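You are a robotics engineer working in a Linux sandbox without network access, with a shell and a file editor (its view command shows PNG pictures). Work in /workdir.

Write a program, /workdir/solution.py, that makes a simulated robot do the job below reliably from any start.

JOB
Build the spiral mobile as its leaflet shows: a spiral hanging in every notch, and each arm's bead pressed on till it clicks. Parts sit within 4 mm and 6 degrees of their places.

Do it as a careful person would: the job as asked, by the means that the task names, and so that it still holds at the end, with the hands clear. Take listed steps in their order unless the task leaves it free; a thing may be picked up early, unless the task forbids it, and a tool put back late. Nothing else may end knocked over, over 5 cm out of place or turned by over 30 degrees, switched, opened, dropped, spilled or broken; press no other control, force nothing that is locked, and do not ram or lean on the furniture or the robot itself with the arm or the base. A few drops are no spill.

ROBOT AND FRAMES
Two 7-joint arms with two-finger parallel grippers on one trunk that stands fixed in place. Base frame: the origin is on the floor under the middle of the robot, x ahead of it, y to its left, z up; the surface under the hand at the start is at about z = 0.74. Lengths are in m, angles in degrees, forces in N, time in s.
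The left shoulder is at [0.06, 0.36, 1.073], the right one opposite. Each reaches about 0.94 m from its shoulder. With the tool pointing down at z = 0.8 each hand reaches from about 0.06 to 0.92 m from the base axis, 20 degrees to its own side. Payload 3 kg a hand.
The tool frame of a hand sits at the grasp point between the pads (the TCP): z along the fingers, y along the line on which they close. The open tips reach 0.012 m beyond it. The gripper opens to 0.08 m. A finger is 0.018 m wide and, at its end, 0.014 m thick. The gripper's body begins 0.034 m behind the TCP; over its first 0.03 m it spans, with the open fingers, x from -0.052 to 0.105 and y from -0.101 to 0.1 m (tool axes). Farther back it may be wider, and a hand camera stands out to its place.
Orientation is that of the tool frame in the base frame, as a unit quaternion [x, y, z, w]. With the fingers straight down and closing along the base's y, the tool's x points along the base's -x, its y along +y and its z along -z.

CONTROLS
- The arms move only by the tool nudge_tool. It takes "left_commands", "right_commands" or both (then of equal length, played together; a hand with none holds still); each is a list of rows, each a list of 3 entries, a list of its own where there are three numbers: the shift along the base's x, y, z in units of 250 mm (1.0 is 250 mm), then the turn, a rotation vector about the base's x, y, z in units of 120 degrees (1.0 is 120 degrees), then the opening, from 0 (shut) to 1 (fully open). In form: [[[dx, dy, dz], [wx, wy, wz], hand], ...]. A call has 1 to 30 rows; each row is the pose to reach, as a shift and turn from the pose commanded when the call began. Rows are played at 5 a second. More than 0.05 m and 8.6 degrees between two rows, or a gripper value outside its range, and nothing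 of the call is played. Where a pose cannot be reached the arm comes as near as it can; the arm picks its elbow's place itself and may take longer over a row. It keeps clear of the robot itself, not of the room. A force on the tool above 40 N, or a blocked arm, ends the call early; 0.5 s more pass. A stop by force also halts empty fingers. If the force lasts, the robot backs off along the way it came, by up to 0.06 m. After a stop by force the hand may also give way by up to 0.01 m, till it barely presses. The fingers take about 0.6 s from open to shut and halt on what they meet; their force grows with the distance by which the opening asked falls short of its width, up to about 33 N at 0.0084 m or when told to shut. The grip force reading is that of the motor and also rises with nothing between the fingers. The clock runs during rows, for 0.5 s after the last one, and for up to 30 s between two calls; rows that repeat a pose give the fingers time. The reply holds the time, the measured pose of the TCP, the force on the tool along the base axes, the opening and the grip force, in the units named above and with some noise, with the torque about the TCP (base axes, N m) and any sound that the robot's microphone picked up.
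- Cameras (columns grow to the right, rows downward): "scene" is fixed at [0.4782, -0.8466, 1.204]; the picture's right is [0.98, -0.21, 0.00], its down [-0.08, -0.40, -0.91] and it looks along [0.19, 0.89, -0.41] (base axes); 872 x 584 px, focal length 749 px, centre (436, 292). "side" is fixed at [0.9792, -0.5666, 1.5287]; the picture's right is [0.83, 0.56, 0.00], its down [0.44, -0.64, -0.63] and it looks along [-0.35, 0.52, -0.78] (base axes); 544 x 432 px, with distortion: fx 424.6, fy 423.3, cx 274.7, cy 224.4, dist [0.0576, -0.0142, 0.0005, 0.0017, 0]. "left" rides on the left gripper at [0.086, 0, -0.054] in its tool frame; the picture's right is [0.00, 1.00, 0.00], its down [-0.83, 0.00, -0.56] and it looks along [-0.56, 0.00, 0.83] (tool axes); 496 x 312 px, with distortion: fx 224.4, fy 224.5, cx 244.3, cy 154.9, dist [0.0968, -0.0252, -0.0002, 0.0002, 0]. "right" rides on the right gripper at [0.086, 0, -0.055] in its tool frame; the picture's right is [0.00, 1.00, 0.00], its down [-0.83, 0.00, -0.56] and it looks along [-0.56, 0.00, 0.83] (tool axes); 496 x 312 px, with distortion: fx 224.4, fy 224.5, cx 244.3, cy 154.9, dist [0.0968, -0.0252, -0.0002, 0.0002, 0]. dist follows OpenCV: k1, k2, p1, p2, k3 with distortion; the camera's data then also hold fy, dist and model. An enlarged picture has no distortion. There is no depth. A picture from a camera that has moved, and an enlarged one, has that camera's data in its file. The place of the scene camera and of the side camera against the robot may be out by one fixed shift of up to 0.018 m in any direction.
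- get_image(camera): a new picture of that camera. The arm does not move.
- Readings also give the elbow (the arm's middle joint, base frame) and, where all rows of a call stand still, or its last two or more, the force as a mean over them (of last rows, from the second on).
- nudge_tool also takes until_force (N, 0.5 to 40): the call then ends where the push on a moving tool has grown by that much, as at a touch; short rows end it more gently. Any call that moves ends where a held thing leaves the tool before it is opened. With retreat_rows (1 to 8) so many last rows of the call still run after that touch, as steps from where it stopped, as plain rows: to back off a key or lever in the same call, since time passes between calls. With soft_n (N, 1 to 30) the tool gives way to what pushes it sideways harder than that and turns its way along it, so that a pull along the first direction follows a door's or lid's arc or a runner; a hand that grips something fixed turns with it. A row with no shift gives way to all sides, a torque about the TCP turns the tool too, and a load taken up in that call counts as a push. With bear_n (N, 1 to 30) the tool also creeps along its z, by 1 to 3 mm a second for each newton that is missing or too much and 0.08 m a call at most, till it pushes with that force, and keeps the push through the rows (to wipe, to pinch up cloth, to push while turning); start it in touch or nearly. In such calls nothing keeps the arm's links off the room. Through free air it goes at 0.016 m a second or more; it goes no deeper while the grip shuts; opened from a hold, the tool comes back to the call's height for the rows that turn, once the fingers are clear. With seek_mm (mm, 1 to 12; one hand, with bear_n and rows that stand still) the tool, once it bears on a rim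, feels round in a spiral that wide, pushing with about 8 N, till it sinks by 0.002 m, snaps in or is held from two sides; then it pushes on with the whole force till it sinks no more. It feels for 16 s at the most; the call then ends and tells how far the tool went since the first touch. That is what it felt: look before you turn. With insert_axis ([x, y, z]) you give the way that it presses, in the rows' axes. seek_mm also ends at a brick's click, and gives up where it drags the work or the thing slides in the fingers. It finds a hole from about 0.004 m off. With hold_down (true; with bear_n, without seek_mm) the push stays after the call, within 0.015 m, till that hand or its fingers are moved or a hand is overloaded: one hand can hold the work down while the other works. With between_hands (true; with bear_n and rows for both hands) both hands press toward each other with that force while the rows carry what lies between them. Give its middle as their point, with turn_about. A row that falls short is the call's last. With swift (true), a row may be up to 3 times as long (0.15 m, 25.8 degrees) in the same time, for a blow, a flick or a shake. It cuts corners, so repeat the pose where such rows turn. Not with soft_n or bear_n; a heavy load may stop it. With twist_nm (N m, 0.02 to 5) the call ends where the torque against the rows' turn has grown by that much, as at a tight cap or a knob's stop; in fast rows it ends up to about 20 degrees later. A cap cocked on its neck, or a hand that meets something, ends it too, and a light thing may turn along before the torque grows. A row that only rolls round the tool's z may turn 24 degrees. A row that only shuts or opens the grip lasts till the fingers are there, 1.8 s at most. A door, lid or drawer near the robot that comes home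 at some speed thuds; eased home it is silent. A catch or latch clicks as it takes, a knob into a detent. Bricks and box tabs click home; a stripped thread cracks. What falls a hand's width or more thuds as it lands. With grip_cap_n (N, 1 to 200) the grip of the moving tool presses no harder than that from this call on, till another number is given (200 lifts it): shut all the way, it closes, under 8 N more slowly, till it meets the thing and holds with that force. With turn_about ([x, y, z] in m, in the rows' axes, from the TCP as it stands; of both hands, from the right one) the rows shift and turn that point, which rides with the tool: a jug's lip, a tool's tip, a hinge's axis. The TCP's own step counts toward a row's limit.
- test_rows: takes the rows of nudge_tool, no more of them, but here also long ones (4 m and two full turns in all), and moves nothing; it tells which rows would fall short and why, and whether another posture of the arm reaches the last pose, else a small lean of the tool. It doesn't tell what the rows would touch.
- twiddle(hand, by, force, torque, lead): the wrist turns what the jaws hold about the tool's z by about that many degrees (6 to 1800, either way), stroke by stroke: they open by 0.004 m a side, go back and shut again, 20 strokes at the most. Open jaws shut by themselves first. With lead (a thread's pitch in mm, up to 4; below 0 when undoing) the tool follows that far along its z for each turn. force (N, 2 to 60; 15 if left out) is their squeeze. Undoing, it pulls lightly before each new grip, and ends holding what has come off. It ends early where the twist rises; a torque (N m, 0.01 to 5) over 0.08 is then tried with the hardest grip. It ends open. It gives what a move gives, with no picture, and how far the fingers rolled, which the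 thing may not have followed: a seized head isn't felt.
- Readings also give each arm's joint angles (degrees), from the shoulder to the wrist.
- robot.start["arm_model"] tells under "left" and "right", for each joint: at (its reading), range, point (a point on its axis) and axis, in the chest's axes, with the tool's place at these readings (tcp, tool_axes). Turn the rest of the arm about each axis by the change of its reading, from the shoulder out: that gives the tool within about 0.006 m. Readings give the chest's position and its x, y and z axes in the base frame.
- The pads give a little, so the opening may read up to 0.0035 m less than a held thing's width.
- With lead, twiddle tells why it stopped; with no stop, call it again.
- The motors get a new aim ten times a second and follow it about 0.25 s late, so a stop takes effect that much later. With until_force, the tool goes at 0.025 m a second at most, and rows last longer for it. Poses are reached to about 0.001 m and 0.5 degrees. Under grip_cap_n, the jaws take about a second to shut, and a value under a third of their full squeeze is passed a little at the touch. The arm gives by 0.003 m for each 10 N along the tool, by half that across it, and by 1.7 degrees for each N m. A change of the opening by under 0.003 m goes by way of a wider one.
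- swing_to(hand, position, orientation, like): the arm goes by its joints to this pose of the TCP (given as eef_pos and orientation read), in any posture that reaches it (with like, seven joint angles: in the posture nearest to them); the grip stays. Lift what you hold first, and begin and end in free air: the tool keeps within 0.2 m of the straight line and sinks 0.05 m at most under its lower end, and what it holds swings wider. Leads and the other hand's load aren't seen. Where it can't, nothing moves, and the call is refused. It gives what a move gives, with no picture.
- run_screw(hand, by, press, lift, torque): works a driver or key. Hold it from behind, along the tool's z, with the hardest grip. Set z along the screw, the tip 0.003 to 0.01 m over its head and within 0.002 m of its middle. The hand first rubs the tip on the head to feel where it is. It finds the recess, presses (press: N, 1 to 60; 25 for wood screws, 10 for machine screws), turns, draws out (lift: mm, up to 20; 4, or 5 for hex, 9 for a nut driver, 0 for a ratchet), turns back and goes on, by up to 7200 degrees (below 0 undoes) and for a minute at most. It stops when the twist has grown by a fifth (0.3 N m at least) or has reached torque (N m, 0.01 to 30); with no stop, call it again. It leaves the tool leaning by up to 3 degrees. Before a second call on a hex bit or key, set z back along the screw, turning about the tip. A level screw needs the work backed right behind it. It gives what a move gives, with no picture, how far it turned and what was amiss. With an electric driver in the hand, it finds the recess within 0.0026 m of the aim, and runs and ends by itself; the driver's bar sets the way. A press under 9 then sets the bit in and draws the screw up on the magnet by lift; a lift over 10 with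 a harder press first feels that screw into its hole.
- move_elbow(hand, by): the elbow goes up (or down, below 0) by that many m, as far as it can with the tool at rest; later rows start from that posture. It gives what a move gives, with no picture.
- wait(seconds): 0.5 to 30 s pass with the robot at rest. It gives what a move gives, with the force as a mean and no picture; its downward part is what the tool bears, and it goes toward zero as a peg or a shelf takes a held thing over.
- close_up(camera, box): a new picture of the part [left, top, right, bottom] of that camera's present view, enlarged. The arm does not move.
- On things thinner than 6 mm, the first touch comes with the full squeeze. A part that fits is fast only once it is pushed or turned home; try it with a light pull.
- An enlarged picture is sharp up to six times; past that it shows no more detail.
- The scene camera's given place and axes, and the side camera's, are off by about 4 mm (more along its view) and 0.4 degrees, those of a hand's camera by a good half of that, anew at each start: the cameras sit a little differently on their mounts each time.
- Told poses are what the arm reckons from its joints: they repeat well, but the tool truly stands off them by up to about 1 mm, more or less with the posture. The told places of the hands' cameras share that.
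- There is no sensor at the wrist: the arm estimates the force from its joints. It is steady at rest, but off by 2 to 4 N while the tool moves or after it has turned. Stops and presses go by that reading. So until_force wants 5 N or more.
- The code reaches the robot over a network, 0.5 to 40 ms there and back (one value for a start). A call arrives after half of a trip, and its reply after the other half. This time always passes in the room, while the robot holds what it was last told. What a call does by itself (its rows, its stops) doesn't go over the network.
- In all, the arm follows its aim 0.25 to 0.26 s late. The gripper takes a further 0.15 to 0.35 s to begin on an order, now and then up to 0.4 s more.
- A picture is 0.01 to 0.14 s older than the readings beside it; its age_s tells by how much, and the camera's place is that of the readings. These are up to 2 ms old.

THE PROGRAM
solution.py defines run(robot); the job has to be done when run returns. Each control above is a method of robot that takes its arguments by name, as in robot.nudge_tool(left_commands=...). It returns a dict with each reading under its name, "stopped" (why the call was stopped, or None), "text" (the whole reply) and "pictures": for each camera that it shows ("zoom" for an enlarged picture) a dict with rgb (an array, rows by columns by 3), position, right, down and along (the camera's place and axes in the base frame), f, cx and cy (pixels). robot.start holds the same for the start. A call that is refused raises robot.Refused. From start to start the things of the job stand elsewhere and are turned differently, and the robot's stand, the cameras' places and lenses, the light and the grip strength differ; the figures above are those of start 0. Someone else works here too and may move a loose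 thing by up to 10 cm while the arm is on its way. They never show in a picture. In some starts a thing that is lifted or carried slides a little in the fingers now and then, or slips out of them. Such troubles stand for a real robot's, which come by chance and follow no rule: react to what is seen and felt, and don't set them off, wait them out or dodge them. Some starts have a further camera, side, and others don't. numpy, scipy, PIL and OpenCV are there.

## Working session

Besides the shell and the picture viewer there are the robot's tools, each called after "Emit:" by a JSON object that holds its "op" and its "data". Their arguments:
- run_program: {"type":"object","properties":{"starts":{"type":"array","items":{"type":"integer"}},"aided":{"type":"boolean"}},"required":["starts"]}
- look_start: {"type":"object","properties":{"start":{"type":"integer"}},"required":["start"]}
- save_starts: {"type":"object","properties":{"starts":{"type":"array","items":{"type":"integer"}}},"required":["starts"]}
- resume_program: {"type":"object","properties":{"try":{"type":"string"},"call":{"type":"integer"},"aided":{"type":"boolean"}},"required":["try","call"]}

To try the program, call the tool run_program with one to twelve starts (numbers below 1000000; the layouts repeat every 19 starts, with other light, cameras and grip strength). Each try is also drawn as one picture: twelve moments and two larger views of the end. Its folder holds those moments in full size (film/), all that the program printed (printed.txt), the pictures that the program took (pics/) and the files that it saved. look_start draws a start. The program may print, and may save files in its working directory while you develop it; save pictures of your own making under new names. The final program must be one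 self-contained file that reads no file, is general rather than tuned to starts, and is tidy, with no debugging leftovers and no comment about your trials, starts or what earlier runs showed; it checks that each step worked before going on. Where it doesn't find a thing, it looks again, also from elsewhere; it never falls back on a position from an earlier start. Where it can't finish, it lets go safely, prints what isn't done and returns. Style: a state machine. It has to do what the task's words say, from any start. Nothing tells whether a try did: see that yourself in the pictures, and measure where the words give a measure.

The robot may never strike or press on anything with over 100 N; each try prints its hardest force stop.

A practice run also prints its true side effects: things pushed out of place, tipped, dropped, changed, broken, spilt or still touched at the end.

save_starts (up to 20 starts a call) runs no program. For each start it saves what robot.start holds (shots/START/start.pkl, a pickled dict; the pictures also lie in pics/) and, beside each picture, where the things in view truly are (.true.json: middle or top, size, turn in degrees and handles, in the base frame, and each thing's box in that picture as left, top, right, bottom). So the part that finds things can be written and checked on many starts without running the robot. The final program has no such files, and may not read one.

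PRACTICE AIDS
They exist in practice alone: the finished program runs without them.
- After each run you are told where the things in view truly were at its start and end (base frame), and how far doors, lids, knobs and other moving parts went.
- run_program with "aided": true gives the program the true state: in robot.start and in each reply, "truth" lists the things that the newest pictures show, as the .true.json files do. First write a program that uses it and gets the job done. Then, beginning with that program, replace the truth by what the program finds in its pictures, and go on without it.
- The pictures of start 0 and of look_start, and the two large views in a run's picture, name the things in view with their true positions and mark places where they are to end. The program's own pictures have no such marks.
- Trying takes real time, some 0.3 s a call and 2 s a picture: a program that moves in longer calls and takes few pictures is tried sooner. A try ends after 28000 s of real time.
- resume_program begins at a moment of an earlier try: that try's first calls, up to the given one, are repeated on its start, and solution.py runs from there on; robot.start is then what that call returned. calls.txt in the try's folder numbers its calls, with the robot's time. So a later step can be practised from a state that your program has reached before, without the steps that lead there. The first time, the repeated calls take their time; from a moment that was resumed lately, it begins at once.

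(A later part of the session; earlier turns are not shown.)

```bash
cd /workdir; cat src/d_find.py src/g_world.py
```

```text
# ---------------------------------------------------------------- finding things in a picture

HUES = {"orange": (10, 38, 0.85), "yellow": (45, 70, 0.75), "green": (90, 150, 0.3),
        "blue": (-170, -130, 0.55), "purple": (-110, -55, 0.35)}


class Thing:
    def __init__(self, kind, pose, colour=None, merit=1.0):
        self.kind, self.pose, self.colour, self.merit = kind, pose, colour, merit

    def at(self, pose):
        return Thing(self.kind, pose, self.colour, self.merit)

    def outline(self, eye):
        if self.kind == "bead":
            return bead_outline(eye, self.colour)
        return {"post": post_outline, "hub": hub_outline, "arm": arm_outline, "spiral": ring_outline}[self.kind](eye)

    def fitted(self, shift, angle, views, pivot=None):
        """Its pose in these views, and the share of its outline that was found."""
        if self.kind == "bead":
            return fit_bead(self, shift, views, pivot)
        return fit_pose(self.outline, self.pose, shift, angle, views, None, pivot)

    @property
    def name(self):
        return f"{self.colour} {self.kind}" if self.colour else self.kind

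    @property
    def middle(self):
        return self.pose(X * {"arm": ARM_LEN / 2, "spiral": -0.0565}.get(self.kind, 0.0))


def table_colour(view):
    """The commonest near-grey colour of the table under the camera."""
    grid = corners(np.arange(0.45, 0.8, 0.005), view.pose.p[1] * 0.6 + np.arange(-0.2, 0.2, 0.005), (TABLE,))
    colours = view.sample(view.project(grid[view.shows(grid)])[None])[0] + 1
    chroma, centre = np.log(colours / colours.mean(1, keepdims=True)), np.zeros(3)
    for width in (0.25, 0.15, 0.08, 0.05, 0.03):
        off = np.linalg.norm(chroma - centre, axis=1)
        near = off <= max(width, np.percentile(off, 10))
        centre = np.median(chroma[near], 0)
    return np.exp(centre) * np.percentile(colours[near].mean(1), 60)


class Classes:
    """Masks of the parts' colours in a view whose table is balanced to a grey of 128."""

    def __init__(self, view):
        self.view = view
        rgb = cv2.GaussianBlur(view.rgb, (0, 0), 0.7) + 2
        r, g, b = np.log(rgb).transpose(2, 0, 1)
        a, c = r - (g + b) / 2, 0.866 * (g - b)
        hue, self.chroma, self.value = np.degrees(np.arctan2(c, a)), np.hypot(a, c), rgb.max(2) / 128
        self.open = view.covered == 0
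        self.colour = {name: (hue > lo) & (hue < hi) & (self.chroma > least) & self.open
                       for name, (lo, hi, least) in HUES.items()}
        wood = (hue > 15) & (hue < 52) & (self.chroma > 0.22) & (self.chroma < 0.85) & self.open
        lighter = (hue - 35) / 8 + (self.value - 0.78) / 0.15
        self.light, self.dark = wood & (lighter > 0), wood & (lighter <= 0)
        self.grey = (self.chroma < 0.2) & self.open
        self.rim = cv2.dilate(np.pad(~self.open[1:-1, 1:-1], 1, constant_values=True).astype(np.uint8), np.ones((3, 3))) > 0

    def share(self, mask, points):
        """The share of the seen ones among these points that lie in the mask."""
        seen = points[self.view.shows(points, 1)]
        at = np.rint(self.view.project(seen)).astype(int)
        return float(mask[at[:, 1], at[:, 0]].mean()) if len(seen) else 0.0

    def blobs(self, mask, height, close=0, thin=0):
        """Each whole patch of the mask, laid on the level plane: middle, long direction, length, width, area."""
        mask = mask.astype(np.uint8)
        for size, operation in ((close, cv2.MORPH_CLOSE), (thin, cv2.MORPH_OPEN)):
            if size:
                mask = cv2.morphologyEx(mask, operation, cv2.getStructuringElement(cv2.MORPH_ELLIPSE, (size, size)))
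        labels = cv2.connectedComponents(mask)[1]
        for k, box in enumerate(ndimage.find_objects(labels), 1):
            rows, columns = np.nonzero(labels[box] == k)
            pixels = np.c_[columns + box[1].start, rows + box[0].start]
            if len(pixels) < 10 or self.rim[pixels[:, 1], pixels[:, 0]].any():
                continue
            points = self.view.on_level(pixels, height)
            cell = np.abs(np.cross(self.view.on_level(pixels + [1, 0], height) - points,
                                   self.view.on_level(pixels + [0, 1], height) - points)[:, 2])
            middle = np.average(points, 0, cell)
            spread, axes = np.linalg.eigh(np.cov((points - middle)[:, :2].T, aweights=cell))
            width, length = np.sqrt(12 * np.maximum(spread, 0))
            if norm(middle - self.view.pose.p) < 0.7:
                yield middle, np.r_[axes[:, 1], 0], length, width, cell.sum()


def around(centre, radius, count=24):
    return circle(centre, X, Y, radius, np.arange(count) * 360 / count)[0]


def find_feet(classes):
    view, top = classes.view, TABLE + FOOT_H
    size = int(view.f * 0.04 / (view.pose.p[2] - top)) | 1
    level = cv2.morphologyEx(classes.value, cv2.MORPH_CLOSE, np.ones((size, size)))
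    for middle, _, length, width, _ in classes.blobs((classes.value < 0.66 * level) & classes.grey, top):
        if 0.011 < width and length < 0.028 and classes.share(classes.grey, around(middle, 0.045)) > 0.9:
            fits = [fit_pose(socket_outline, flat(middle, yaw), (0.002, 0.002, 0), (0, 0, 12), [view]) for yaw in (0, 45)]
            pose, support = max(fits, key=lambda found: found[1])
            greys = [view.sample(view.project(around(pose.p, r, 48))[None]).mean(2)[0] for r in (0.025, 0.04, 0.058)]
            low, high = np.percentile(greys, (8, 92))
            if support > 0.7 and low > 0.72 * high and high < 135:
                yield Thing("foot", pose, merit=support)


def lying(middle, along):
    """The pose of a lying post."""
    return Pose(middle, np.c_[Z, np.cross(along, Z), along])


def find_posts(classes):
    for middle, along, length, width, area in classes.blobs(classes.dark, TABLE + POST[0] / 2, 3, 3):
        if 0.155 < length < 0.22 and 0.012 < width < 0.042 and area > 0.8 * length * width:
            pose, support = fit_pose(post_outline, lying(middle, along), (0, 0.003, 0.004), (2, 0, 0), [classes.view])
            if support > 0.5:
                yield Thing("post", pose, merit=support)


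def find_standing_posts(classes):
    eye, top = classes.view.pose.p, TABLE + FOOT_H
    for middle, along, length, _, _ in classes.blobs(classes.dark, top, 3, 3):
        base = middle - along * np.sign(along @ (middle - eye)) * length / 2
        for yaw in (0, 30, 60) if length > 0.03 else ():
            guess = flat(base + Z * (POST[2] / 2 - SOCKET_DEPTH), yaw)
            pose, support = fit_pose(standing_post_outline, guess, (0.008, 0.008, 0), (1, 1, 10), [classes.view])
            if support > 0.7:
                yield Thing("post", pose, merit=support)


def find_hubs(classes, height=TABLE + HUB[2] / 2):
    size = int(classes.view.f * 0.016 / (classes.view.pose.p[2] - height)) | 1
    sides = cv2.dilate(classes.light.astype(np.uint8), np.ones((size, size))) > 0
    for middle, _, length, width, area in classes.blobs(classes.light, height + 0.01, 3, size):
        if 0.04 < width and length < 0.125 and area > 0.8 * length * width:
            fits = [fit_pose(hub_outline, flat([*middle[:2], height], yaw), (0.007, 0.007, 0), (0, 0, 10), [classes.view])
                    for yaw in (0, 30, 60)]
            pose, support = max(fits, key=lambda found: found[1])
            if support > 0.5 and classes.share(classes.light, around(pose(Z * HUB[2] / 2), 0.02)) > 0.85:
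                yield Thing("hub", pose, merit=support)


def find_arms(classes, height=TABLE + ARM_LIES):
    view, found = classes.view, []
    offsets = np.arange(0.001, ARM_LEN + 0.012, 0.002)
    wood = (offsets > PIN_LEN) & (offsets < ARM_LEN)
    notch = np.min([np.abs(offsets - n) for n in NOTCH.values()], 0) < NOTCH_W / 2
    pattern = np.where(notch, -2.0, np.where(wood, 1.0, -1.0))
    for middle, along, length, width, _ in classes.blobs(classes.light, height):
        if not (0.022 < length < 0.13 and width < 0.016 and length > 2.2 * width):
            continue
        if any(norm(np.cross(middle - arm.pose.p, arm.pose.R[:, 0])) < 0.008 and norm(middle - arm.middle) < 0.07 for arm in found):
            continue
        guesses = [flat(middle - heading(yaw) * back, yaw) for back in np.arange(0.01, 0.112, 0.002)
                   for yaw in azimuth_of(along) + np.array([-4, 0, 4, 176, 180, 184])]
        points = np.array([guess(np.outer(offsets, X)) for guess in guesses])
        match = view.sample(view.project(points), classes.light.astype(np.float32)) @ pattern / np.sum(pattern > 0)
        if match.max() > 0.55 and view.shows(points[np.argmax(match)]).all():
            guess = guesses[np.argmax(match)]
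            pose, support = fit_pose(arm_outline, guess, (0.002, 0.002, 0), (0, 0, 2), [view], None, guess * Pose(X * 0.06))
            on_table = classes.share(classes.grey, pose(corners(np.arange(0.015, 0.09, 0.005), (-0.012, 0.012), (0,)))) > 0.6
            beside = pose(corners(np.arange(0.015, 0.11, 0.005), (-0.008, 0.008), (0,)))
            if any(classes.share(mask, beside) > 0.2 for mask in classes.colour.values()):
                continue
            if support > 0.6 and on_table == (height < TABLE + ARM_LIES):
                found.append(Thing("arm", pose, merit=support * match.max()))
    return found


def find_fallen_arms(classes):
    return find_arms(classes, TABLE + ARM_R)


def find_spirals(classes):
    for colour, mask in classes.colour.items():
        for middle, along, length, width, area in classes.blobs(mask, TABLE + COIL_R, 3):
            if not (0.085 < length < 0.145 and 0.018 < width < 0.05 and area > 0.7 * length * width):
                continue
            found = []
            for end in (along, -along):
                guess = flat(middle + end * 0.077, azimuth_of(end))
                pose, support = fit_pose(ring_outline, guess, (0.004, 0.003, 0), 0, [classes.view])
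                pose = flat(pose.p, azimuth_of(pose.p - middle))
                cord = classes.share(mask, spaced(pose(-X * 0.016), pose(-X * 0.026), 8))
                if support > 0.45 and classes.share(classes.light, around(pose.p, RING_R)) > 0.25:
                    found.append(Thing("spiral", pose, colour, support * (1 + cord) / 2))
            if found:
                yield max(found, key=lambda thing: thing.merit)


def find_beads(classes):
    for colour in COLOURS:
        for middle, _, length, width, _ in classes.blobs(classes.colour[colour], TABLE + BEAD_LIES, 3):
            if 0.011 < width < 0.025 and length < 0.036 and classes.share(classes.grey, around(middle, 0.022)) > 0.6:
                pose, support = fit_bead(Thing("bead", Pose(middle), colour), (0.002, 0.002, 0), [classes.view])
                if support > 0.4:
                    yield Thing("bead", pose, colour, support)


def find_leaflets(classes):
    """The leaflet, by its printed row of beads and then by its grid."""
    row = CARD_UP * 0.0893
    dots = {colour: [b[0] for b in classes.blobs(classes.colour[colour], TABLE + row[2]) if b[2] < 0.035]
            for colour in ("purple", "blue", "green")}
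    for purple in dots["purple"]:
        for green in dots["green"]:
            if abs(norm(purple - green) - 0.081) < 0.007 and any(norm(b - (purple + 2 * green) / 3) < 0.006 for b in dots["blue"]):
                guess = flat(purple, azimuth_of(purple - green) - 90) * Pose(-row - Y * 0.1603)
                pose, support = fit_pose(leaflet_outline, guess, (0.003, 0.003, 0), (0, 0, 2), [classes.view])
                if support > 0.2:
                    yield Thing("leaflet", pose, merit=support)


FINDERS = (find_posts, find_hubs, find_arms, find_fallen_arms, find_spirals, find_beads)


def behind_leaflet(leaflet, point, eye):
    """Whether the leaflet stands between the eye and the point."""
    a, b = leaflet.pose.inverse()([eye, point])
    normal = np.cross(CARD_UP, Y)
    if (a @ normal) * (b @ normal) > 0:
        return False
    hit = a + (b - a) * (a @ normal) / ((a - b) @ normal)
    return abs(hit[1]) < CARD_HALF + 0.005 and hit @ CARD_UP < CARD_HIGH


# ---------------------------------------------------------------- what lies where

PARTS = {"post": 1, "hub": 1, "arm": 4, "orange spiral": 4,
         **{f"{colour} {kind}": 1 for colour in COLOURS for kind in ("spiral", "bead")}}
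TRUNK = balls(corners((-0.11,), (0,), np.arange(0.75, 1.6, 0.06)), 0.06)
SPINES = {"post": np.linspace(-Z * 0.08, Z * 0.08, 12), "hub": around(np.zeros(3), 0.015, 8),
          "arm": np.linspace(X * 0.012, X * 0.118, 16), "spiral": np.linspace(-X * 0.04, -X * 0.12, 12),
          "bead": around(np.zeros(3), 0.004, 6)}


class World:
    """The loose parts, the leaflet, the bare table and the mobile, as last seen."""

    def __init__(self):
        self.things, self.feet, self.leaflet, self.mobile, self.floor = [], [], None, None, Floor()

    def named(self, name):
        return [thing for thing in self.things if thing.name == name]

    def like(self, thing):
        return [old for old in self.named(thing.name) if norm(old.middle - thing.middle) < 0.02]

    def forget(self, thing):
        self.things = [old for old in self.things if old not in self.like(thing)]

    def foot(self):
        """The pose of the foot that most pictures agree on, if one was seen."""
        def votes(foot):
            return foot.merit + sum(norm(other.pose.p - foot.pose.p) < 0.01 for other in self.feet) - 2 * abs(foot.pose.p[1])
        return max(self.feet, key=votes).pose if self.feet else None

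    def standing(self, mobile=None):
        """The balls of the mobile, widened by its play, and of the leaflet."""
        mobile = mobile or self.mobile
        body = body_of(mobile.parts() if mobile else [])
        body[:, 3] += np.clip((body[:, 2] - TABLE - FOOT_H) * 0.04, 0, 0.006)
        return np.vstack([body, body_of([self.leaflet] if self.leaflet else [])])

    def obstacles(self, but=None, mobile=None):
        things = [thing for thing in self.things if not but or thing not in self.like(but)]
        return np.vstack([body_of(things), self.standing(mobile), TRUNK])

    def hazard(self, points):
        """How bad it would be to drop something at these points."""
        plan = body_of(self.things + self.mobile.parts()) * [1, 1, 0, 1]
        room = np.minimum(self.floor.room(points), np.min(distance.cdist(points * [1, 1, 0], plan[:, :3]) - plan[:, 3], 1))
        near_edge = np.clip(1 - self.floor.inland(points) / 0.08, 0, 1)
        return 1 + 6 * (points[:, 2] - TABLE) + 3 * np.clip(1 - room / 0.05, 0, 1) + 15 * near_edge ** 2

    def in_sight(self, point, eye, screens):
        if self.leaflet and behind_leaflet(self.leaflet, point, eye):
            return False
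        return not screened(point, eye, screens)[0]

    def take_in(self, view, mapping=False):
        """Brings the list of things up to date with a picture. Gives those that it shows."""
        classes, eye, screens = Classes(view), view.pose.p, view.screens
        if mapping:
            self.floor.add(classes)
            self.feet += [foot for foot in find_feet(classes) if self.in_sight(foot.pose.p, eye, screens)]
        for leaflet in find_leaflets(classes):
            if self.leaflet is None or leaflet.merit > self.leaflet.merit:
                self.leaflet = leaflet
        if self.mobile and self.mobile.post:
            screens = np.vstack([screens, body_of(self.mobile.parts()[1:]) + [0, 0, 0, 0.004]])
        for thing in list(self.things):
            spine = thing.pose(SPINES[thing.kind])
            if (view.shows(spine).all() and norm(thing.middle - eye) < 0.5 and not screened(spine, eye, screens).any()
                    and classes.share(classes.grey, spine) > 0.8):
                self.things.remove(thing)
        seen = [thing for finder in FINDERS for thing in finder(classes)
                if 0.36 < thing.middle[0] < 1.0 and abs(thing.middle[1]) < 0.62 and self.in_sight(thing.middle, eye, screens)]
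        for thing in seen:
            same = self.like(thing)
            thing.merit *= min(1.0, 0.35 / norm(thing.middle - eye))
            if not same or thing.merit > 0.8 * same[0].merit:
                self.forget(thing)
                self.things.append(thing)
        if self.leaflet and mapping:
            self.things = [thing for thing in self.things if not behind_leaflet(self.leaflet, thing.middle, eye)]
        return seen

    def spots(self, thing, place):
        """Free places to lay a part, clear of the way from the foot to the given place; the nearest first."""
        others = body_of([other for other in self.things if other not in self.like(thing)])
        found, height = [], TABLE + ARM_R if thing.kind == "arm" else thing.middle[2]
        for spin in (0,) if thing.kind == "bead" else (0, 30, -30, 60, -60, 90, -90):
            lying = thing.at(Pose((0, 0, 0), turn(Z * spin) @ thing.pose.R))
            body = body_of([lying]) - np.r_[lying.middle, 0]
            middles = corners(np.arange(0.44, 0.8, 0.02), np.arange(-0.46, 0.47, 0.02), (height,))
            for middle in middles[self.floor.room(middles) > 0.03]:
                there = body + np.r_[middle, 0]
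                if np.min(self.floor.room(there) - there[:, 3]) > 0.018 and gap_between(there, others) > 0.022:
                    spot = lying.at(lying.pose.shifted(middle - lying.middle))
                    if not in_the_way(spot, self.mobile.foot.p, place, 0.012):
                        found.append((norm(middle - thing.middle) + abs(spin) / 600, spot))
        return [spot for _, spot in sorted(found, key=lambda spot: spot[0])]
```

```bash
cd /workdir; cat src/e_plan.py
```

```text
# ---------------------------------------------------------------- reach and clearance

def balls(points, radius):
    points = np.atleast_2d(points)
    return np.c_[points, np.broadcast_to(radius, len(points))]


def carried(pose, body):
    return np.c_[pose(body[:, :3]), body[:, 3]]


def gap_between(a, b):
    if not len(a) or not len(b):
        return 1.0
    return float(np.min(distance.cdist(a[:, :3], b[:, :3]) - a[:, 3:] - b[:, 3]))


# The forearm bulges toward the other arm. Its balls: back from the wrist, to that side, radius.
FOREARM = np.array([[0, 0, 0.058], [0, 0.045, 0.058], [0, 0.08, 0.056], [0.05, 0.085, 0.048], [0.10, 0.075, 0.046],
                    [0.15, 0.06, 0.052], [0.20, 0.02, 0.062], [0.25, 0, 0.06], [0.30, 0, 0.06]])
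WRIST = np.vstack([balls(np.outer(np.linspace(-0.135, -0.28, 5), Z), 0.051), balls(corners((0,), (-0.068, 0.068), (-0.122,)), 0.026)])
PALM = np.vstack([balls(corners((0,), np.linspace(-0.075, 0.075, 5), (-0.06, -0.08)), 0.034),
                  balls([[0.092, 0, -0.064], [0.06, 0, -0.085], [-0.03, 0, -0.083]], 0.026)])


class Chain:
    """The joints of one arm, from the robot's own model."""

    def __init__(self, model, chest):
        self.at, self.limits = np.array(model["at"]), np.array(model["range"])
        self.points, self.axes = chest(model["point"]), unit(model["axis"]) @ chest.R.T
        self.tool = chest * Pose(model["tcp"], np.array(model["tool_axes"]).T)
        self.shoulder = self.points[0]
        self.back = np.sign(self.axes[4] @ (self.points[3] - self.points[4]))
        self.inward = -np.sign(self.shoulder[1] * self.axes[1, 1])

    def forward(self, q):
        """The tool's pose, and a point and the axis of each joint."""
        R, p, points, axes = np.eye(3), np.zeros(3), np.empty((7, 3)), np.empty((7, 3))
        for k in range(7):
            points[k], axes[k] = R @ self.points[k] + p, R @ self.axes[k]
            R = R @ turn(self.axes[k] * (q[k] - self.at[k]))
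            p = points[k] - R @ self.points[k]
        return Pose(p, R) * self.tool, points, axes

    def links(self, q):
        """The tool's pose, and balls that cover the arm from the shoulder to the wrist."""
        tool, points, axes = self.forward(q)
        forearm = points[4] + FOREARM[:, :2] @ [self.back * axes[4], self.inward * axes[5]]
        return tool, np.vstack([balls(np.linspace(points[0], points[2], 5), 0.075),
                                balls(points[3] + np.outer((-0.055, 0, 0.055), axes[3]), 0.065),
                                balls(forearm, FOREARM[:, 2]), balls((points[4] + tool(-Z * 0.207)) / 2, 0.054)])

    def body(self, q, opening):
        """Balls that cover the arm and its hand."""
        tool, links = self.links(q)
        fingers = balls(corners((0,), np.array([-1, 1]) * (opening / 2 + 0.01), (0, -0.02)), 0.017)
        return np.vstack([links, carried(tool, np.vstack([WRIST, PALM, fingers]))])

    def margin(self, q):
        """How many degrees a posture keeps from the joints' limits and from a stretched elbow."""
        return min(np.min(q - self.limits[:, 0]), np.min(self.limits[:, 1] - q), q[3] - 40)

    def solve(self, goal, q, settle=0):
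        """The posture near q that reaches the goal, or None. Settling steps ease it away from the limits."""
        middle, half = self.limits.mean(1), np.ptp(self.limits, axis=1) / 2
        for k in range(settle + 25):
            tool, points, axes = self.forward(q)
            error = np.r_[goal.p - tool.p, 0.3 * np.radians(turn_of(goal.R @ tool.R.T))]
            if k >= settle and norm(error) < 3e-4:
                return q if self.margin(q) > 6 else None
            J = np.vstack([np.cross(axes, tool.p - points).T, 0.3 * axes.T])
            inverse = J.T @ np.linalg.inv(J @ J.T + 2e-4 * np.eye(6))
            ease = -(k < settle) * (0.3 * ((q - middle) / half) ** 7 + 0.003 * np.eye(7)[2] * q[2])
            step = inverse @ error + ease - inverse @ (J @ ease)
            q = np.clip(q + np.degrees(step) * min(1, 0.35 / (np.abs(step).max() + 1e-9)), *self.limits.T)
        return None

    def swung(self, q):
        """This posture, and then those for the same tool pose with the elbow ever further out."""
        goal = self.forward(q)[0]
        for _ in range(6):
            yield q
            tool, points, axes = self.forward(q)
            free = np.linalg.svd(np.vstack([np.cross(axes, tool.p - points).T, axes.T]))[2][-1]
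            out = np.cross(Z, goal.p - self.shoulder) * self.shoulder[1]
            q = self.solve(goal, q + 15 * free * np.sign((self.forward(q + free)[1][3] - points[3]) @ out))
            if q is None:
                return

    def posture(self, goal, *then):
        """A posture for the goal, elbow up, from which the further poses are reached too; or None."""
        flange = goal(-Z * 0.207) - self.shoulder
        if norm(flange) > 0.8:
            return None
        best, best_merit = None, -1e9
        for twist, bend in ((0, 55), (-100, 70), (100, 70)):
            q = np.array([azimuth_of(flange) * self.axes[0, 2], 20, 0, 110, twist, bend, 0.0])
            tool, _, axes = self.forward(q)
            q[6] = np.clip(wrap(turn_of(goal.R @ tool.R.T) @ axes[6] + 45) - 45, *(self.limits[6] + [10, -10]))
            path = [self.solve(goal, q, 14)]
            for pose in then:
                path.append(None if path[-1] is None else self.solve(pose, path[-1]))
            if path[-1] is not None:
                merit = min(min(self.margin(q), 30, np.hypot(q[5], 0.3 * q[4])) for q in path) - abs(path[0][2]) / 10
                if merit > best_merit:
                    best, best_merit = path[0], merit
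            if best_merit > 12 or (twist == 0 and goal.R[2, 2] < -0.95):
                break
        return best


def block(xs, ys, zs, pitch=0.0):
    low, high = np.sort([xs, ys, zs], axis=1).T
    return (low + high) / 2, (high - low) / 2, turn(Y * pitch)


HAND_BLOCKS = [block((-0.023, 0.023), (-0.101, 0.101), (-0.050, -0.034)),
               block((-0.031, 0.031), (-0.103, 0.103), (-0.105, -0.050)),
               block((-0.053, 0.0), (-0.04, 0.04), (-0.104, -0.062)),
               block((0.083, 0.103), (-0.013, 0.013), (-0.078, -0.050), -45),
               block((0.027, 0.088), (-0.007, 0.007), (-0.0925, -0.0805), -26)]


FINGER = np.array([[0.0, 0.0145, -0.008, 0.012], [0.007, 0.0175, -0.013, -0.008], [0.007, 0.0205, -0.02, -0.013],
                   [0.007, 0.0235, -0.027, -0.02], [0.007, 0.027, -0.034, -0.027]])


def hand_gap(tool, opening, obstacles):
    """The least distance from a hand, with its camera and wrist, to the obstacles' balls and the table."""
    gap = min(tool(middle)[2] - np.abs(tool.R[2] @ R) @ half for middle, half, R in HAND_BLOCKS) - TABLE
    local = carried(tool.inverse(), obstacles)
    local = local[np.linalg.norm(local[:, :3] + Z * 0.14, axis=1) - local[:, 3] < 0.25]
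    if not len(local):
        return min(gap, 0.1)
    for middle, half, R in HAND_BLOCKS:
        outside = np.maximum(np.abs((local[:, :3] - middle) @ R) - half, 0)
        gap = min(gap, np.min(np.linalg.norm(outside, axis=1) - local[:, 3]))
    x, y, z = np.abs(local[:, :1]), np.abs(local[:, 1:2]) - opening / 2, local[:, 2:3]
    outside = np.sqrt(np.maximum(x - 0.0095, 0) ** 2 + (y - np.clip(y, *FINGER.T[:2])) ** 2 + (z - np.clip(z, *FINGER.T[2:])) ** 2)
    return min(gap, np.min(outside - local[:, 3:]), gap_between(WRIST, local))


def links_gap(links, obstacles):
    """The same for the arm from the elbow on, less a margin for its own choice of posture."""
    links = links[5:]
    return min(gap_between(links, obstacles), np.min(links[:, 2] - links[:, 3]) - TABLE) - 0.006


SIGNS = corners((-1, 0, 1), (-1, 0, 1), (-1, 0, 1))
BODIES = {
    "foot": np.vstack([balls(around(-Z * 0.008, r, n), 0.008) for r, n in ((0.063, 40), (0.04, 16))]
                      + [balls(around(-Z * 0.022, 0.063, 40), 0.008)]),
    "post": balls(np.linspace(-Z * 0.08, Z * 0.08, 17), 0.0115),
    "hub": np.vstack([balls(SIGNS * (HUB / 2 - 0.006), 0.007), balls(np.zeros(3), 0.022)]),
    "arm": balls(np.linspace(X * 0.003, X * 0.117, 20), 0.0045),
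    "spiral": np.vstack([balls(np.linspace(-X * (COIL_FROM + 0.012), -X * (COIL_TO - 0.012), 9), COIL_R + 0.0005),
                         balls(around(np.zeros(3), RING_R, 10), 0.004)]),
    "bead": balls(np.zeros(3), BEAD_R),
    "leaflet": balls(np.array([Y * y + CARD_UP * up + X * 0.008 for y in np.linspace(-0.2, 0.2, 21)
                               for up in np.linspace(0.005, CARD_HIGH - 0.01, 16)]), 0.011),
}


def body_of(things):
    return np.vstack([np.zeros((0, 4))] + [carried(thing.pose, BODIES[thing.kind]) for thing in things])


class Mobile:
    """What is built so far. Arm k sticks out of the hub's face at the hub's yaw + 90 k degrees."""

    def __init__(self, foot):
        self.foot, self.post, self.hub = foot, None, None
        self.arms, self.spirals, self.beads = set(), set(), set()

    def turned(self, yaw):
        """How it would stand, upright, with the hub at this yaw."""
        mobile = Mobile(flat(self.foot.p, yaw))
        mobile.post = mobile.seat_of_post()
        mobile.hub = mobile.seat_of_hub()
        mobile.arms, mobile.spirals, mobile.beads = self.arms, self.spirals, self.beads
        return mobile

    def when_due(self, kind, place, yaw):
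        """How it will stand at that place when it is the turn of a part of this kind."""
        mobile = Mobile(flat(place)).turned(yaw)
        if kind in ("spiral", "bead"):
            mobile.arms, mobile.spirals = set(range(4)), set(product(range(4), NOTCH))
        if kind == "hub":
            mobile.hub = None
        return self if kind == "post" else mobile

    def stand(self, post):
        """Takes in where the post was seen; the foot is under it."""
        self.post, self.foot = post, flat([*post(Z * (SOCKET_DEPTH - POST[2]) / 2)[:2], self.foot.p[2]], post.yaw)

    def settle(self, hub):
        """Takes in where the hub was seen; the post leans to it."""
        self.hub = hub
        self.post = Pose(self.seat_of_post().p + (hub.p - self.foot.p) * [0.5, 0.5, 0], hub.R)

    def seat_of_post(self):
        return self.foot * Pose(Z * (POST[2] / 2 - SOCKET_DEPTH))

    def seat_of_hub(self):
        return self.post * Pose(Z * (POST[2] / 2 - HUB_DEPTH + HUB[2] / 2))

    def seat_of_arm(self, k, droop=0.0):
        bottom = Pose(X * (HUB[0] / 2 - BORE_DEPTH) + Z * BORE_UP, turn(Y * droop))
        return self.hub * flat((0, 0, 0), 90 * k) * bottom * flat(X * ARM_LEN, 180)

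    def arm(self, k):
        return self.seat_of_arm(k, 2.5)

    def parts(self):
        parts = [Thing(kind, pose) for kind, pose in (("foot", self.foot), ("post", self.post), ("hub", self.hub)) if pose]
        parts += [Thing("arm", self.arm(k)) for k in self.arms]
        parts += [Thing("spiral", hanging(self.arm(k), NOTCH[notch])) for k, notch in self.spirals]
        return parts + [Thing("bead", bead_seat(self.arm(k))) for k in self.beads]


def hanging(arm, along, drop=RING_R - RING_TUBE - NOTCH_R):
    """The pose of a spiral whose ring is around the arm, so far from its tip and so far under its axis."""
    inward = heading(arm.yaw)
    return Pose(arm(X * along) - Z * drop, np.c_[Z, np.cross(-inward, Z), -inward])


def bead_seat(arm):
    return arm * Pose(X * (PIN_LEN - BEAD_LIES), np.c_[Z, Y, -X])


def lowest(R):
    """The height of the TCP at which the tips of a tool with these axes just clear the table."""
    return TABLE + 0.001 + np.abs(R[2]) @ [0.008, 0.02, 0.0125]


def grasps(thing, for_use):
    """Ways to take a lying part, best first, as (tool pose, openings): to build it in, or merely to move it."""
    pose, yaw, ways = thing.pose, thing.pose.yaw, []

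    def add(point, azimuths, tilts, ahead, openings, cost=0.0, rise=0.0):
        for azimuth in azimuths:
            for tilt in tilts:
                R = lean(azimuth, tilt, ahead)
                effort = cost + abs(tilt - tilts[0]) / 10 + abs(wrap(azimuth)) / 150
                ways.append((effort, Pose([*point[:2], max(point[2] + rise, lowest(R))], R), openings))

    if thing.kind == "post":
        for along in (pose.R[:, 2], -pose.R[:, 2]):
            for shift in (0.0, -0.015, 0.015, -0.03):
                if for_use:
                    add(pose.p + along * shift, [azimuth_of(along)], (35, 28, 20), True, (0.04, 0.03), abs(shift) * 60)
                else:
                    add(pose.p + along * shift, [azimuth_of(along)], (0, 10, 18), False, (0.04, 0.03), abs(shift) * 60)
    elif thing.kind == "hub":
        for ahead in (False, True):
            add(pose.p, yaw + np.arange(0, 360, 90), (0, 8, 15, 22), ahead, (0.078, 0.068), 1.0 * ahead, 0.009)
    elif thing.kind == "arm":
        tilts = (15, 8, 0, 20) if pose.p[2] > TABLE + ARM_LIES / 2 else (0,)
        add(pose(X * 0.0505), [yaw], tilts, False, (0.024, 0.018), rise=0.0025)
        if not for_use:
            add(pose(X * 0.0505), [yaw + 180], tilts, False, (0.024, 0.018), 1.0, 0.0025)
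    elif thing.kind == "spiral":
        if for_use:
            add(pose(-X * 0.045), [yaw], (0, 5, 10), True, (0.046, 0.04, 0.035))
        for back in () if for_use else (0.07, 0.09, 0.11):
            for ahead in (True, False):
                add(pose(-X * back), [yaw, yaw + 180], (0, 10, 20, 28), ahead, (0.046, 0.04, 0.035), back * 20 + 0.5 * (not ahead))
    else:
        add(pose.p, np.arange(0, 360, 30), (0,), True, (0.04, 0.03))
        add(pose.p, np.arange(0, 360, 30), (0, 8, 15), False, (0.04, 0.03), 0.3)
        if not for_use:
            add(pose.p, np.arange(-60, 61, 30), (22, 30), True, (0.04, 0.03), 2.5)
    return [way[1:] for way in sorted(ways, key=lambda way: way[0])]


HOVER = 0.11
Grasp = namedtuple("Grasp", "tool opening posture gap")


def check_grasp(chain, tool, openings, obstacles, least=0.002, posture=None):
    """The grasp with its clearance, if the hand gets there straight from above, in the given posture or any; else None."""
    gaps = [hand_gap(tool, opening, obstacles) for opening in openings]
    opening, gap = next(way for way in zip(openings, gaps) if way[1] > min(0.004, max(gaps) - 0.001))
    hover = tool.shifted(Z * HOVER)
    for height in np.arange(0.02, 0.22, 0.02):
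        if gap < least:
            return None
        gap = min(gap, hand_gap(tool.shifted(Z * height), opening, obstacles))
    first = chain.posture(hover, tool) if posture is None else chain.solve(hover, posture)
    if first is None or gap < least:
        return None
    best, best_gap = None, least
    for q in chain.swung(first) if posture is None else [first]:
        low = chain.solve(tool, q)
        if low is None or best_gap > 0.02:
            break
        arm_gap = min(links_gap(chain.links(between)[1], obstacles) for between in np.linspace(low, q, 3))
        if arm_gap > best_gap:
            best, best_gap = q, arm_gap
    return None if best is None else Grasp(tool, opening, best, min(gap, best_gap))


def best_grasp(chain, thing, for_use, obstacles, accept=lambda tool: True):
    """The first grasp with ample clearance, or else the clearest one."""
    best = None
    for tool, openings in grasps(thing, for_use):
        grasp = check_grasp(chain, tool, openings, obstacles, best.gap + 0.002 if best else 0.002)
        if grasp and accept(tool):
            best = grasp
            if best.gap > 0.006:
                break
    return best


class Floor:
    """A map of where the table is bare, apart from the mobile's own parts."""
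    CELL, LOW = 0.005, np.array([0.3, -0.7])

    def __init__(self):
        self.grid = corners(0.3 + self.CELL * np.arange(150), -0.7 + self.CELL * np.arange(280), (TABLE,))
        self.bare = np.zeros(len(self.grid), bool)
        self.distance = self.from_edge = None

    def add(self, classes):
        seen = classes.view.shows(self.grid, 2) & (np.linalg.norm(self.grid - classes.view.pose.p, axis=1) < 0.6)
        at = np.rint(classes.view.project(self.grid[seen])).astype(int)
        self.bare[seen] |= (classes.grey & (classes.value > 0.4))[at[:, 1], at[:, 0]]

    def finish(self, things, foot, leaflet):
        bare = self.bare.copy()
        for x, y, z, radius in body_of([thing for thing in things if thing.pose.p[2] < TABLE + ARM_LIES - 0.002 or thing.kind == "hub"]):
            bare |= np.hypot(self.grid[:, 0] - x, self.grid[:, 1] - y) < radius + 0.008 + 0.6 * (z - TABLE)
        bare |= np.linalg.norm((self.grid - foot.p)[:, :2], axis=1) < FOOT_R
        if leaflet:
            local = leaflet.pose.inverse()(self.grid)
            bare &= (local[:, 0] < 0) | (np.abs(local[:, 1]) > CARD_HALF)
        bare = ndimage.binary_closing(bare.reshape(150, 280), np.ones((2, 2)))
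        self.distance, self.from_edge = (ndimage.distance_transform_edt(np.pad(mask, 1))[1:-1, 1:-1] * self.CELL
                                         for mask in (bare, ndimage.binary_fill_holes(bare)))

    def read(self, chart, points):
        at = (np.asarray(points)[..., :2] - self.LOW) / self.CELL
        return ndimage.map_coordinates(chart, np.moveaxis(np.atleast_2d(at), -1, 0), order=1)

    def room(self, points):
        """The distance from these points to the table's edge or to the nearest foreign thing."""
        return self.read(self.distance, points)

    def inland(self, points):
        return self.read(self.from_edge, points)


def off_path(points, a, b):
    """The level distances of points from the straight way between a and b."""
    points, a, way = np.atleast_2d(points)[:, :2], a[:2], (b - a)[:2]
    share = np.clip((points - a) @ way / (way @ way + 1e-9), 0, 1)
    return np.linalg.norm(points - a - np.outer(share, way), axis=1)


def room_to_take(thing, places):
    """How far these places are from the hand and wrist that take a part, beyond what the mobile needs there."""
    grip, side, needed = {"spiral": (-0.045, 1, 0.175), "arm": (0.05, -1, 0.155), "bead": (0, 1, 0.165), "hub": (0, -1, 0.125)}[thing.kind]
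    grip = thing.pose(X * grip)
    return off_path(places, grip, grip + 0.09 * unit([0.06, 0.36 * side, grip[2]] - grip)) - needed


def in_the_way(thing, start, place, margin=0.0):
    """Whether a part lies where the foot is drawn along, or too near the mobile to be picked up later."""
    body = body_of([thing])
    return np.min(off_path(body, start, place) - body[:, 3]) < FOOT_R + 0.008 + margin or room_to_take(thing, place)[0] < margin


def choose_place(chain, floor, things, foot, leaflet):
    """Where the mobile is best built: in reach, over the table, and clear of the parts that are still to be picked."""
    places = corners(np.arange(0.57, 0.78, 0.01), np.arange(-0.22, 0.16, 0.01), (foot.p[2],))
    places = places[np.linalg.norm((places - chain.shoulder)[:, :2], axis=1) < 0.735]
    room = floor.room(np.linspace(foot.p, places, 12))
    cost = 3 * np.linalg.norm(places - foot.p, axis=1)
    cost += 100 * ((room.min(0) < np.minimum(FOOT_R + 0.005, room[0] - 0.003)) | (room[-1] < FOOT_R + 0.015))
    cost += 4 * np.mean([floor.room(places - X * back) < 0.01 for back in np.arange(0.12, 0.2, 0.01)], 0)
    if leaflet:
        cost += 100 * np.maximum(0, 0.14 + leaflet.pose.inverse()(places)[:, 0])
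    for thing in things:
        if thing.kind != "post":
            moving = {"bead": 0.4, "hub": 0.7, "spiral": 3.0, "arm": 20.0}[thing.kind]
            cramped = {"spiral": 1 - room_to_take(thing, places) / 0.06, "arm": 1 - room_to_take(thing, places) / 0.03}.get(thing.kind, 0)
            cost += np.where([in_the_way(thing, foot.p, place) for place in places], moving, 1.5 * np.maximum(cramped, 0) ** 2)
    return places[np.argmin(cost)]
```

```bash
cd /workdir; cat src/f_hand.py
```

```text
# ---------------------------------------------------------------- the hands

OPEN, FREE = 0.08, 0.04
GRIPPED = {"post": (0.014, 0.021), "hub": (0.052, 0.060), "arm": (0.004, 0.0095), "spiral": (0.018, 0.032),
           "bead": (0.015, 0.0215)}


class Trouble(Exception):
    """Something went wrong that a fresh try may mend."""


class Refusal(Trouble):
    """The robot declined a call, and nothing moved."""


class Link:
    """The robot with its latest readings, and a count of the clicks that it has heard."""

    def __init__(self, robot):
        self.robot, self.reading, self.clicks = robot, robot.start, 0

    def call(self, control, **arguments):
        try:
            reply = getattr(self.robot, control)(**arguments)
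        except self.robot.Refused as refusal:
            raise Refusal(f"{control} was refused: {refusal}")
        if "left_eef_pos" in reply:
            self.reading = reply
        self.clicks += any(line.startswith("heard") and "snap" in line for line in reply["text"].splitlines())
        return reply


class Hand:
    """One arm with its gripper and camera. What it holds is a Thing whose pose is in the tool's frame."""

    def __init__(self, link, name):
        start = link.reading
        self.link, self.name, self.lens = link, name, start["pictures"][name]
        self.chain = Chain(start["arm_model"][name], Pose(start["chest position"], np.array(start["chest axes"]).T))
        self.camera = self.pose.inverse() * camera_of(self.lens)
        self.mount, self.white, self.random = Pose(), np.ones(3), np.random.default_rng(0)
        self.aim, self.held, self.taken_from, self.resting = OPEN, None, None, np.zeros((0, 4))
        self.commanded = self.pose.p

    def read(self, what):
        return np.array(self.link.reading[f"{self.name}_{what}"], float)

    @property
    def pose(self):
        return Pose(self.read("eef_pos"), Rotation.from_quat(self.read("orientation")).as_matrix())

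    @property
    def load(self):
        """The held part as it stands in the room."""
        return self.held.at(self.pose * self.held.pose)

    def body(self):
        return np.vstack([self.chain.body(self.read("joint angles"), self.read("opening")), body_of([self.load] if self.held else [])])

    def look(self, points=None, margin=0.006, mask_fingers=True):
        """A picture from the hand's camera, enlarged around these points."""
        lens, size = self.lens, np.array(self.lens["rgb"].shape[1::-1], float)
        middle, share = size / 2, 1.0
        if points is not None:
            local = (self.pose * self.camera).inverse()(np.atleast_2d(points))
            local = (local[:, None] + margin * corners((-1, 1), (-1, 1), (0,))).reshape(-1, 3)
            rays = np.c_[np.clip(local[:, :2] / np.maximum(local[:, 2:], 0.01), -1.2, 1.2), np.ones(len(local))]
            matrix = np.array([[lens["f"], 0, lens["cx"]], [0, lens.get("fy", lens["f"]), lens["cy"]], [0, 0, 1]])
            pixels = cv2.projectPoints(rays, np.zeros(3), np.zeros(3), matrix, np.array(lens.get("dist", np.zeros(5)), float))[0]
            pixels = np.clip(pixels[:, 0], 0, size)
            share = np.clip(np.max(np.ptp(pixels, axis=0) / size), 1 / 6, 1)
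            middle = np.clip((pixels.min(0) + pixels.max(0)) / 2, share * size / 2, size - share * size / 2)
        box = np.clip(np.r_[middle - share * size / 2, middle + share * size / 2], 0, np.r_[size, size])
        picture = self.link.call("close_up", camera=self.name, box=box.tolist())["pictures"]["zoom"]
        # Moves go by the hand's readings, so the view takes its place from them; the picture gives finer axes.
        tool = Pose(self.pose.p, camera_of(picture).R @ self.camera.R.T)
        return View(picture, tool * self.camera * self.mount, self.white, tool, self.read("opening") if mask_fingers else None)

    def calibrate(self):
        """Finds how the camera truly sits, from the finger pads in its picture. Tells whether it could."""
        self.mount = Pose()
        views = [self.look(self.pose([0.004, side * 0.045, -0.003]), 0.018, False) for side in (1, -1)]
        x, support = fit(pad_outline, [0.0025] * 3 + [0.2] * 3, views)
        if support > 0.7:
            self.mount = Pose().stepped(x)
        return support > 0.7

    def checked(self, reply, commanded):
        """The reply of a move, unless the held part has left the fingers.

        Rows count from the commanded place, about which the reached one scatters; so that place is tracked.
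        """
        lag = commanded - self.pose.p
        self.commanded = self.pose.p + lag * (0.7 if norm(lag) < 0.002 and not reply["stopped"] else 0)
        if self.held and self.read("opening") < GRIPPED[self.held.kind][0]:
            lost, self.held = self.held.name, None
            raise Trouble(f"the {lost} slipped out of the {self.name} hand")
        return reply

    def play(self, steps, **options):
        rows = [[(np.asarray(shift) / 0.25).tolist(), (np.asarray(spin) / 120).tolist(), self.aim / OPEN]
                for shift, spin in steps]
        reply = self.link.call("nudge_tool", **{f"{self.name}_commands": rows}, **options)
        return self.checked(reply, self.commanded + steps[-1][0])

    def step(self, shift, spin=np.zeros(3), pace=0.025, touch=None):
        """Moves on smoothly by a shift and a turn, or till it feels a touch of that force. Gives the last reply."""
        rows = max(norm(shift) / pace, norm(spin) / 4, 2)
        calls = int(np.ceil(rows / 29))
        time = np.linspace(0, 1, int(np.ceil(rows / calls)) + 1)[1:]
        steps = [(shift * share, spin * share) for share in time ** 2 * (3 - 2 * time) / calls]
        for _ in range(calls):
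            reply = self.play(steps, **({"until_force": touch} if touch else {}))
            if reply["stopped"]:
                if not touch:
                    raise Trouble(f"the {self.name} hand was stopped on its way")
                break
        return reply

    def go(self, goal, pace=0.025, touch=None):
        """Goes straight to a pose. Tells whether a touch ended the way before."""
        for _ in range(3):
            shift, spin = goal.p - self.commanded, turn_of(goal.R @ self.pose.R.T)
            if norm(shift) < 0.0006 and norm(spin) < 0.6:
                break
            if self.step(shift, spin, pace, touch)["stopped"]:
                return True
        if norm(goal.p - self.pose.p) > 0.004:
            raise Trouble(f"the {self.name} hand fell short of its aim")
        return False

    def grip(self, opening, force=200):
        if opening != self.aim or not opening:
            self.aim, self.held = opening, None
            self.play([(np.zeros(3), np.zeros(3))] * (1 if opening else 3), grip_cap_n=force)

    def press(self, goal):
        """Makes for a place that lies beyond what the work allows, and then eases off till it barely presses."""
        aim, shift = goal, goal - self.commanded
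        for _ in range(4):
            if self.step(shift, pace=0.0015, touch=30)["stopped"]:
                break
            shift = self.pose.p - aim
            if norm(shift) < 0.0012:
                break
            aim = self.pose.p

    def seek(self, direction, force, width):
        """Feels round for a hole that the held part just missed."""
        return self.play([(np.zeros(3), np.zeros(3))] * 5, bear_n=force, seek_mm=width, insert_axis=direction.tolist())

    def wiggle(self, axis, width):
        """Circles ever wider about a level axis, and comes back."""
        path = circle(np.zeros(3), Z, np.cross(Z, axis), np.linspace(0.4, 1, 25)[:, None] * width, np.arange(25) * 40)[0]
        self.play([(shift, np.zeros(3)) for shift in [*path, np.zeros(3)]])

    def clearance(self, q, obstacles):
        tool, links = self.chain.links(q)
        front = np.vstack([balls(tool.p, 0.013), body_of([self.held.at(tool * self.held.pose)] if self.held else [])])
        return min(hand_gap(tool, max(self.aim, self.read("opening")), obstacles), links_gap(links, obstacles),
                   gap_between(front, obstacles), np.min(front[:, 2] - front[:, 3]) - TABLE)

    def free_air(self, q, obstacles, level=0.0):
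        """The lowest posture straight above this one, and the level, that is well clear of all; or else the clearest."""
        start, first = self.chain.forward(q)[0], self.clearance(q, obstacles)
        best, best_gap = q, first
        for height in np.arange(0.02, 0.27, 0.02):
            low = start.p[2] + height < level + 0.01
            q = self.chain.solve(start.shifted(Z * height), q) if best_gap < FREE or low else None
            gap = -1 if q is None else self.clearance(q, obstacles)
            if gap < min(0.001, first - 0.003):
                break
            if gap > best_gap + 0.002 or (low and gap > FREE):
                best, best_gap = q, gap
        return best

    def detours(self, start, target):
        """Chains of postures from start to target: straight, then raised or swung out, then at random."""
        yield [start, target]
        outward = SIDE[self.name] * self.chain.axes[0, 2]
        for lift, aside in ((10, 0), (20, 0), (10, 15), (32, 0), (22, 25), (0, 25), (35, 40)):
            for stops in ((0.5,), (0.12, 0.88)):
                detour = np.array([aside * outward, -lift, 0, 0, 0, 0, 0])
                yield [start, *(start + (target - start) * stop + detour for stop in stops), target]
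        for spread in np.linspace(8, 30, 150):
            stops = np.sort(self.random.random(self.random.integers(1, 3)))
            yield [start, *(start + (target - start) * stop + self.random.normal(0, spread, 7) for stop in stops), target]

    def carrying_ways(self, start, target, hazard):
        """Chains of postures that keep a load low and over bare table, the best first."""
        a, b = (self.chain.forward(q)[0].p for q in (start, target))
        time = np.linspace(0, 1, 13)[:, None]
        bows = corners(np.linspace(-0.12, 0.12, 7), np.linspace(-0.12, 0.12, 5), (0, 0.05, 0.1))
        paths = [a + (b - a) * time + 4 * time * (1 - time) * bow for bow in bows]
        paths.sort(key=lambda path: hazard(path[1:]) @ np.linalg.norm(np.diff(path, axis=0), axis=1))
        for path, early in product(paths[:60], (1.0, 2.0, 0.5)):
            route = [start]
            for place, share in zip(path[1:-1], time[1:-1, 0] ** early):
                q = start + (target - start) * share
                q = self.chain.solve(Pose(place, self.chain.forward(q)[0].R), q)
                if q is None or np.max(np.abs(q - route[-1])) > 45:
                    break
                route.append(q)
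            else:
                yield route + [target]

    def routes(self, target, obstacles, hazard):
        """Those ways to a posture that keep well clear of the obstacles, and after them the narrower ones."""
        start, narrow = self.read("joint angles"), []
        ends = [(self.chain.forward(q)[0].p, self.clearance(q, obstacles)) for q in (start, target)]
        needed = min([0.012] + [end_gap - 0.002 for _, end_gap in ends])
        for route in chained(self.carrying_ways(start, target, hazard) if self.held else (), self.detours(start, target)):
            if any(self.chain.margin(q) < 6 for q in route[1:-1]):
                continue
            slack = 1.0
            for q in np.vstack([np.linspace(a, b, 2 + int(np.max(np.abs(b - a) * [3, 3, 2, 3, 1.5, 1.5, 1]) / 7))
                                for a, b in zip(route, route[1:])]):
                gap, place = self.clearance(q, obstacles), self.chain.forward(q)[0].p
                wanted = min([0.8 * FREE] + [end_gap - 0.006 + 0.2 * norm(place - end) for end, end_gap in ends])
                slack = min(slack, gap - wanted)
                if gap < min(needed, wanted):
                    break
            else:
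                if slack >= 0:
                    yield route
                else:
                    narrow.append((slack, route))
        yield from (route for _, route in sorted(narrow, key=lambda found: -found[0]))

    def swing_to(self, q):
        tool = self.chain.forward(q)[0]
        reply = self.link.call("swing_to", hand=self.name, position=tool.p.tolist(), like=q.tolist(),
                               orientation=Rotation.from_matrix(tool.R).as_quat().tolist())
        if self.checked(reply, tool.p)["stopped"]:
            raise Trouble(f"the {self.name} hand was stopped on its way")

    def swing(self, route):
        for a, b in zip(route, route[1:]):
            for q in np.linspace(a, b, 2 + int(np.max(np.abs(b - a) / [50, 40, 60, 50, 70, 60, 130])))[1:]:
                self.swing_to(q)

    def glide(self, route):
        """Follows a route slowly, by rows, and sets the elbow right where the robot has chosen another."""
        fine = np.vstack([np.linspace(a, b, 2 + int(np.max(np.abs(b - a))))[1:] for a, b in zip(route, route[1:])])
        stops, last = [], self.pose
        for q, tool in zip(fine, (self.chain.forward(q)[0] for q in fine)):
            if norm(tool.p - last.p) > 0.016 or norm(turn_of(tool.R @ last.R.T)) > 4.5:
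                stops.append(q)
                last = tool
        for piece in np.array_split(stops + [fine[-1]], 1 + len(stops) // 12):
            tools = [self.chain.forward(q)[0] for q in piece]
            if self.play([(tool.p - self.commanded, turn_of(tool.R @ self.pose.R.T)) for tool in tools])["stopped"]:
                raise Trouble(f"the {self.name} hand was stopped on its way")
            if np.max(np.abs(self.read("joint angles") - piece[-1])) > 8:
                self.swing_to(piece[-1])

    def cross_to(self, target, obstacles, hazard):
        """Takes the first clear route that the robot accepts."""
        for refused in range(8):
            routes = list(islice(self.routes(target, obstacles, hazard), refused + 1))
            if routes:
                with suppress(Refusal):
                    return self.glide(routes[-1]) if self.held else self.swing(routes[-1])
            if len(routes) <= refused:
                break
        raise Trouble(f"the {self.name} hand finds no clear way")

    def travel(self, goal, posture, obstacles, hazard):
        """Goes up into free air, over to the goal in the given posture, and down to it."""
        here, above = self.read("joint angles"), self.free_air(posture, obstacles)
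        level = self.chain.forward(above)[0].p[2] if self.held else 0
        rise = self.chain.forward(self.free_air(here, obstacles, level))[0].p[2] - self.chain.forward(here)[0].p[2]
        if rise > 0.01:
            self.step(Z * rise, pace=0.015)
        self.cross_to(above, obstacles, hazard)
        self.go(goal.shifted(Z * (self.pose.p[2] - goal.p[2]) * (above is not posture)))
        if above is not posture and self.go(goal, touch=12):
            raise Trouble(f"the {self.name} hand met something on its way down")
```

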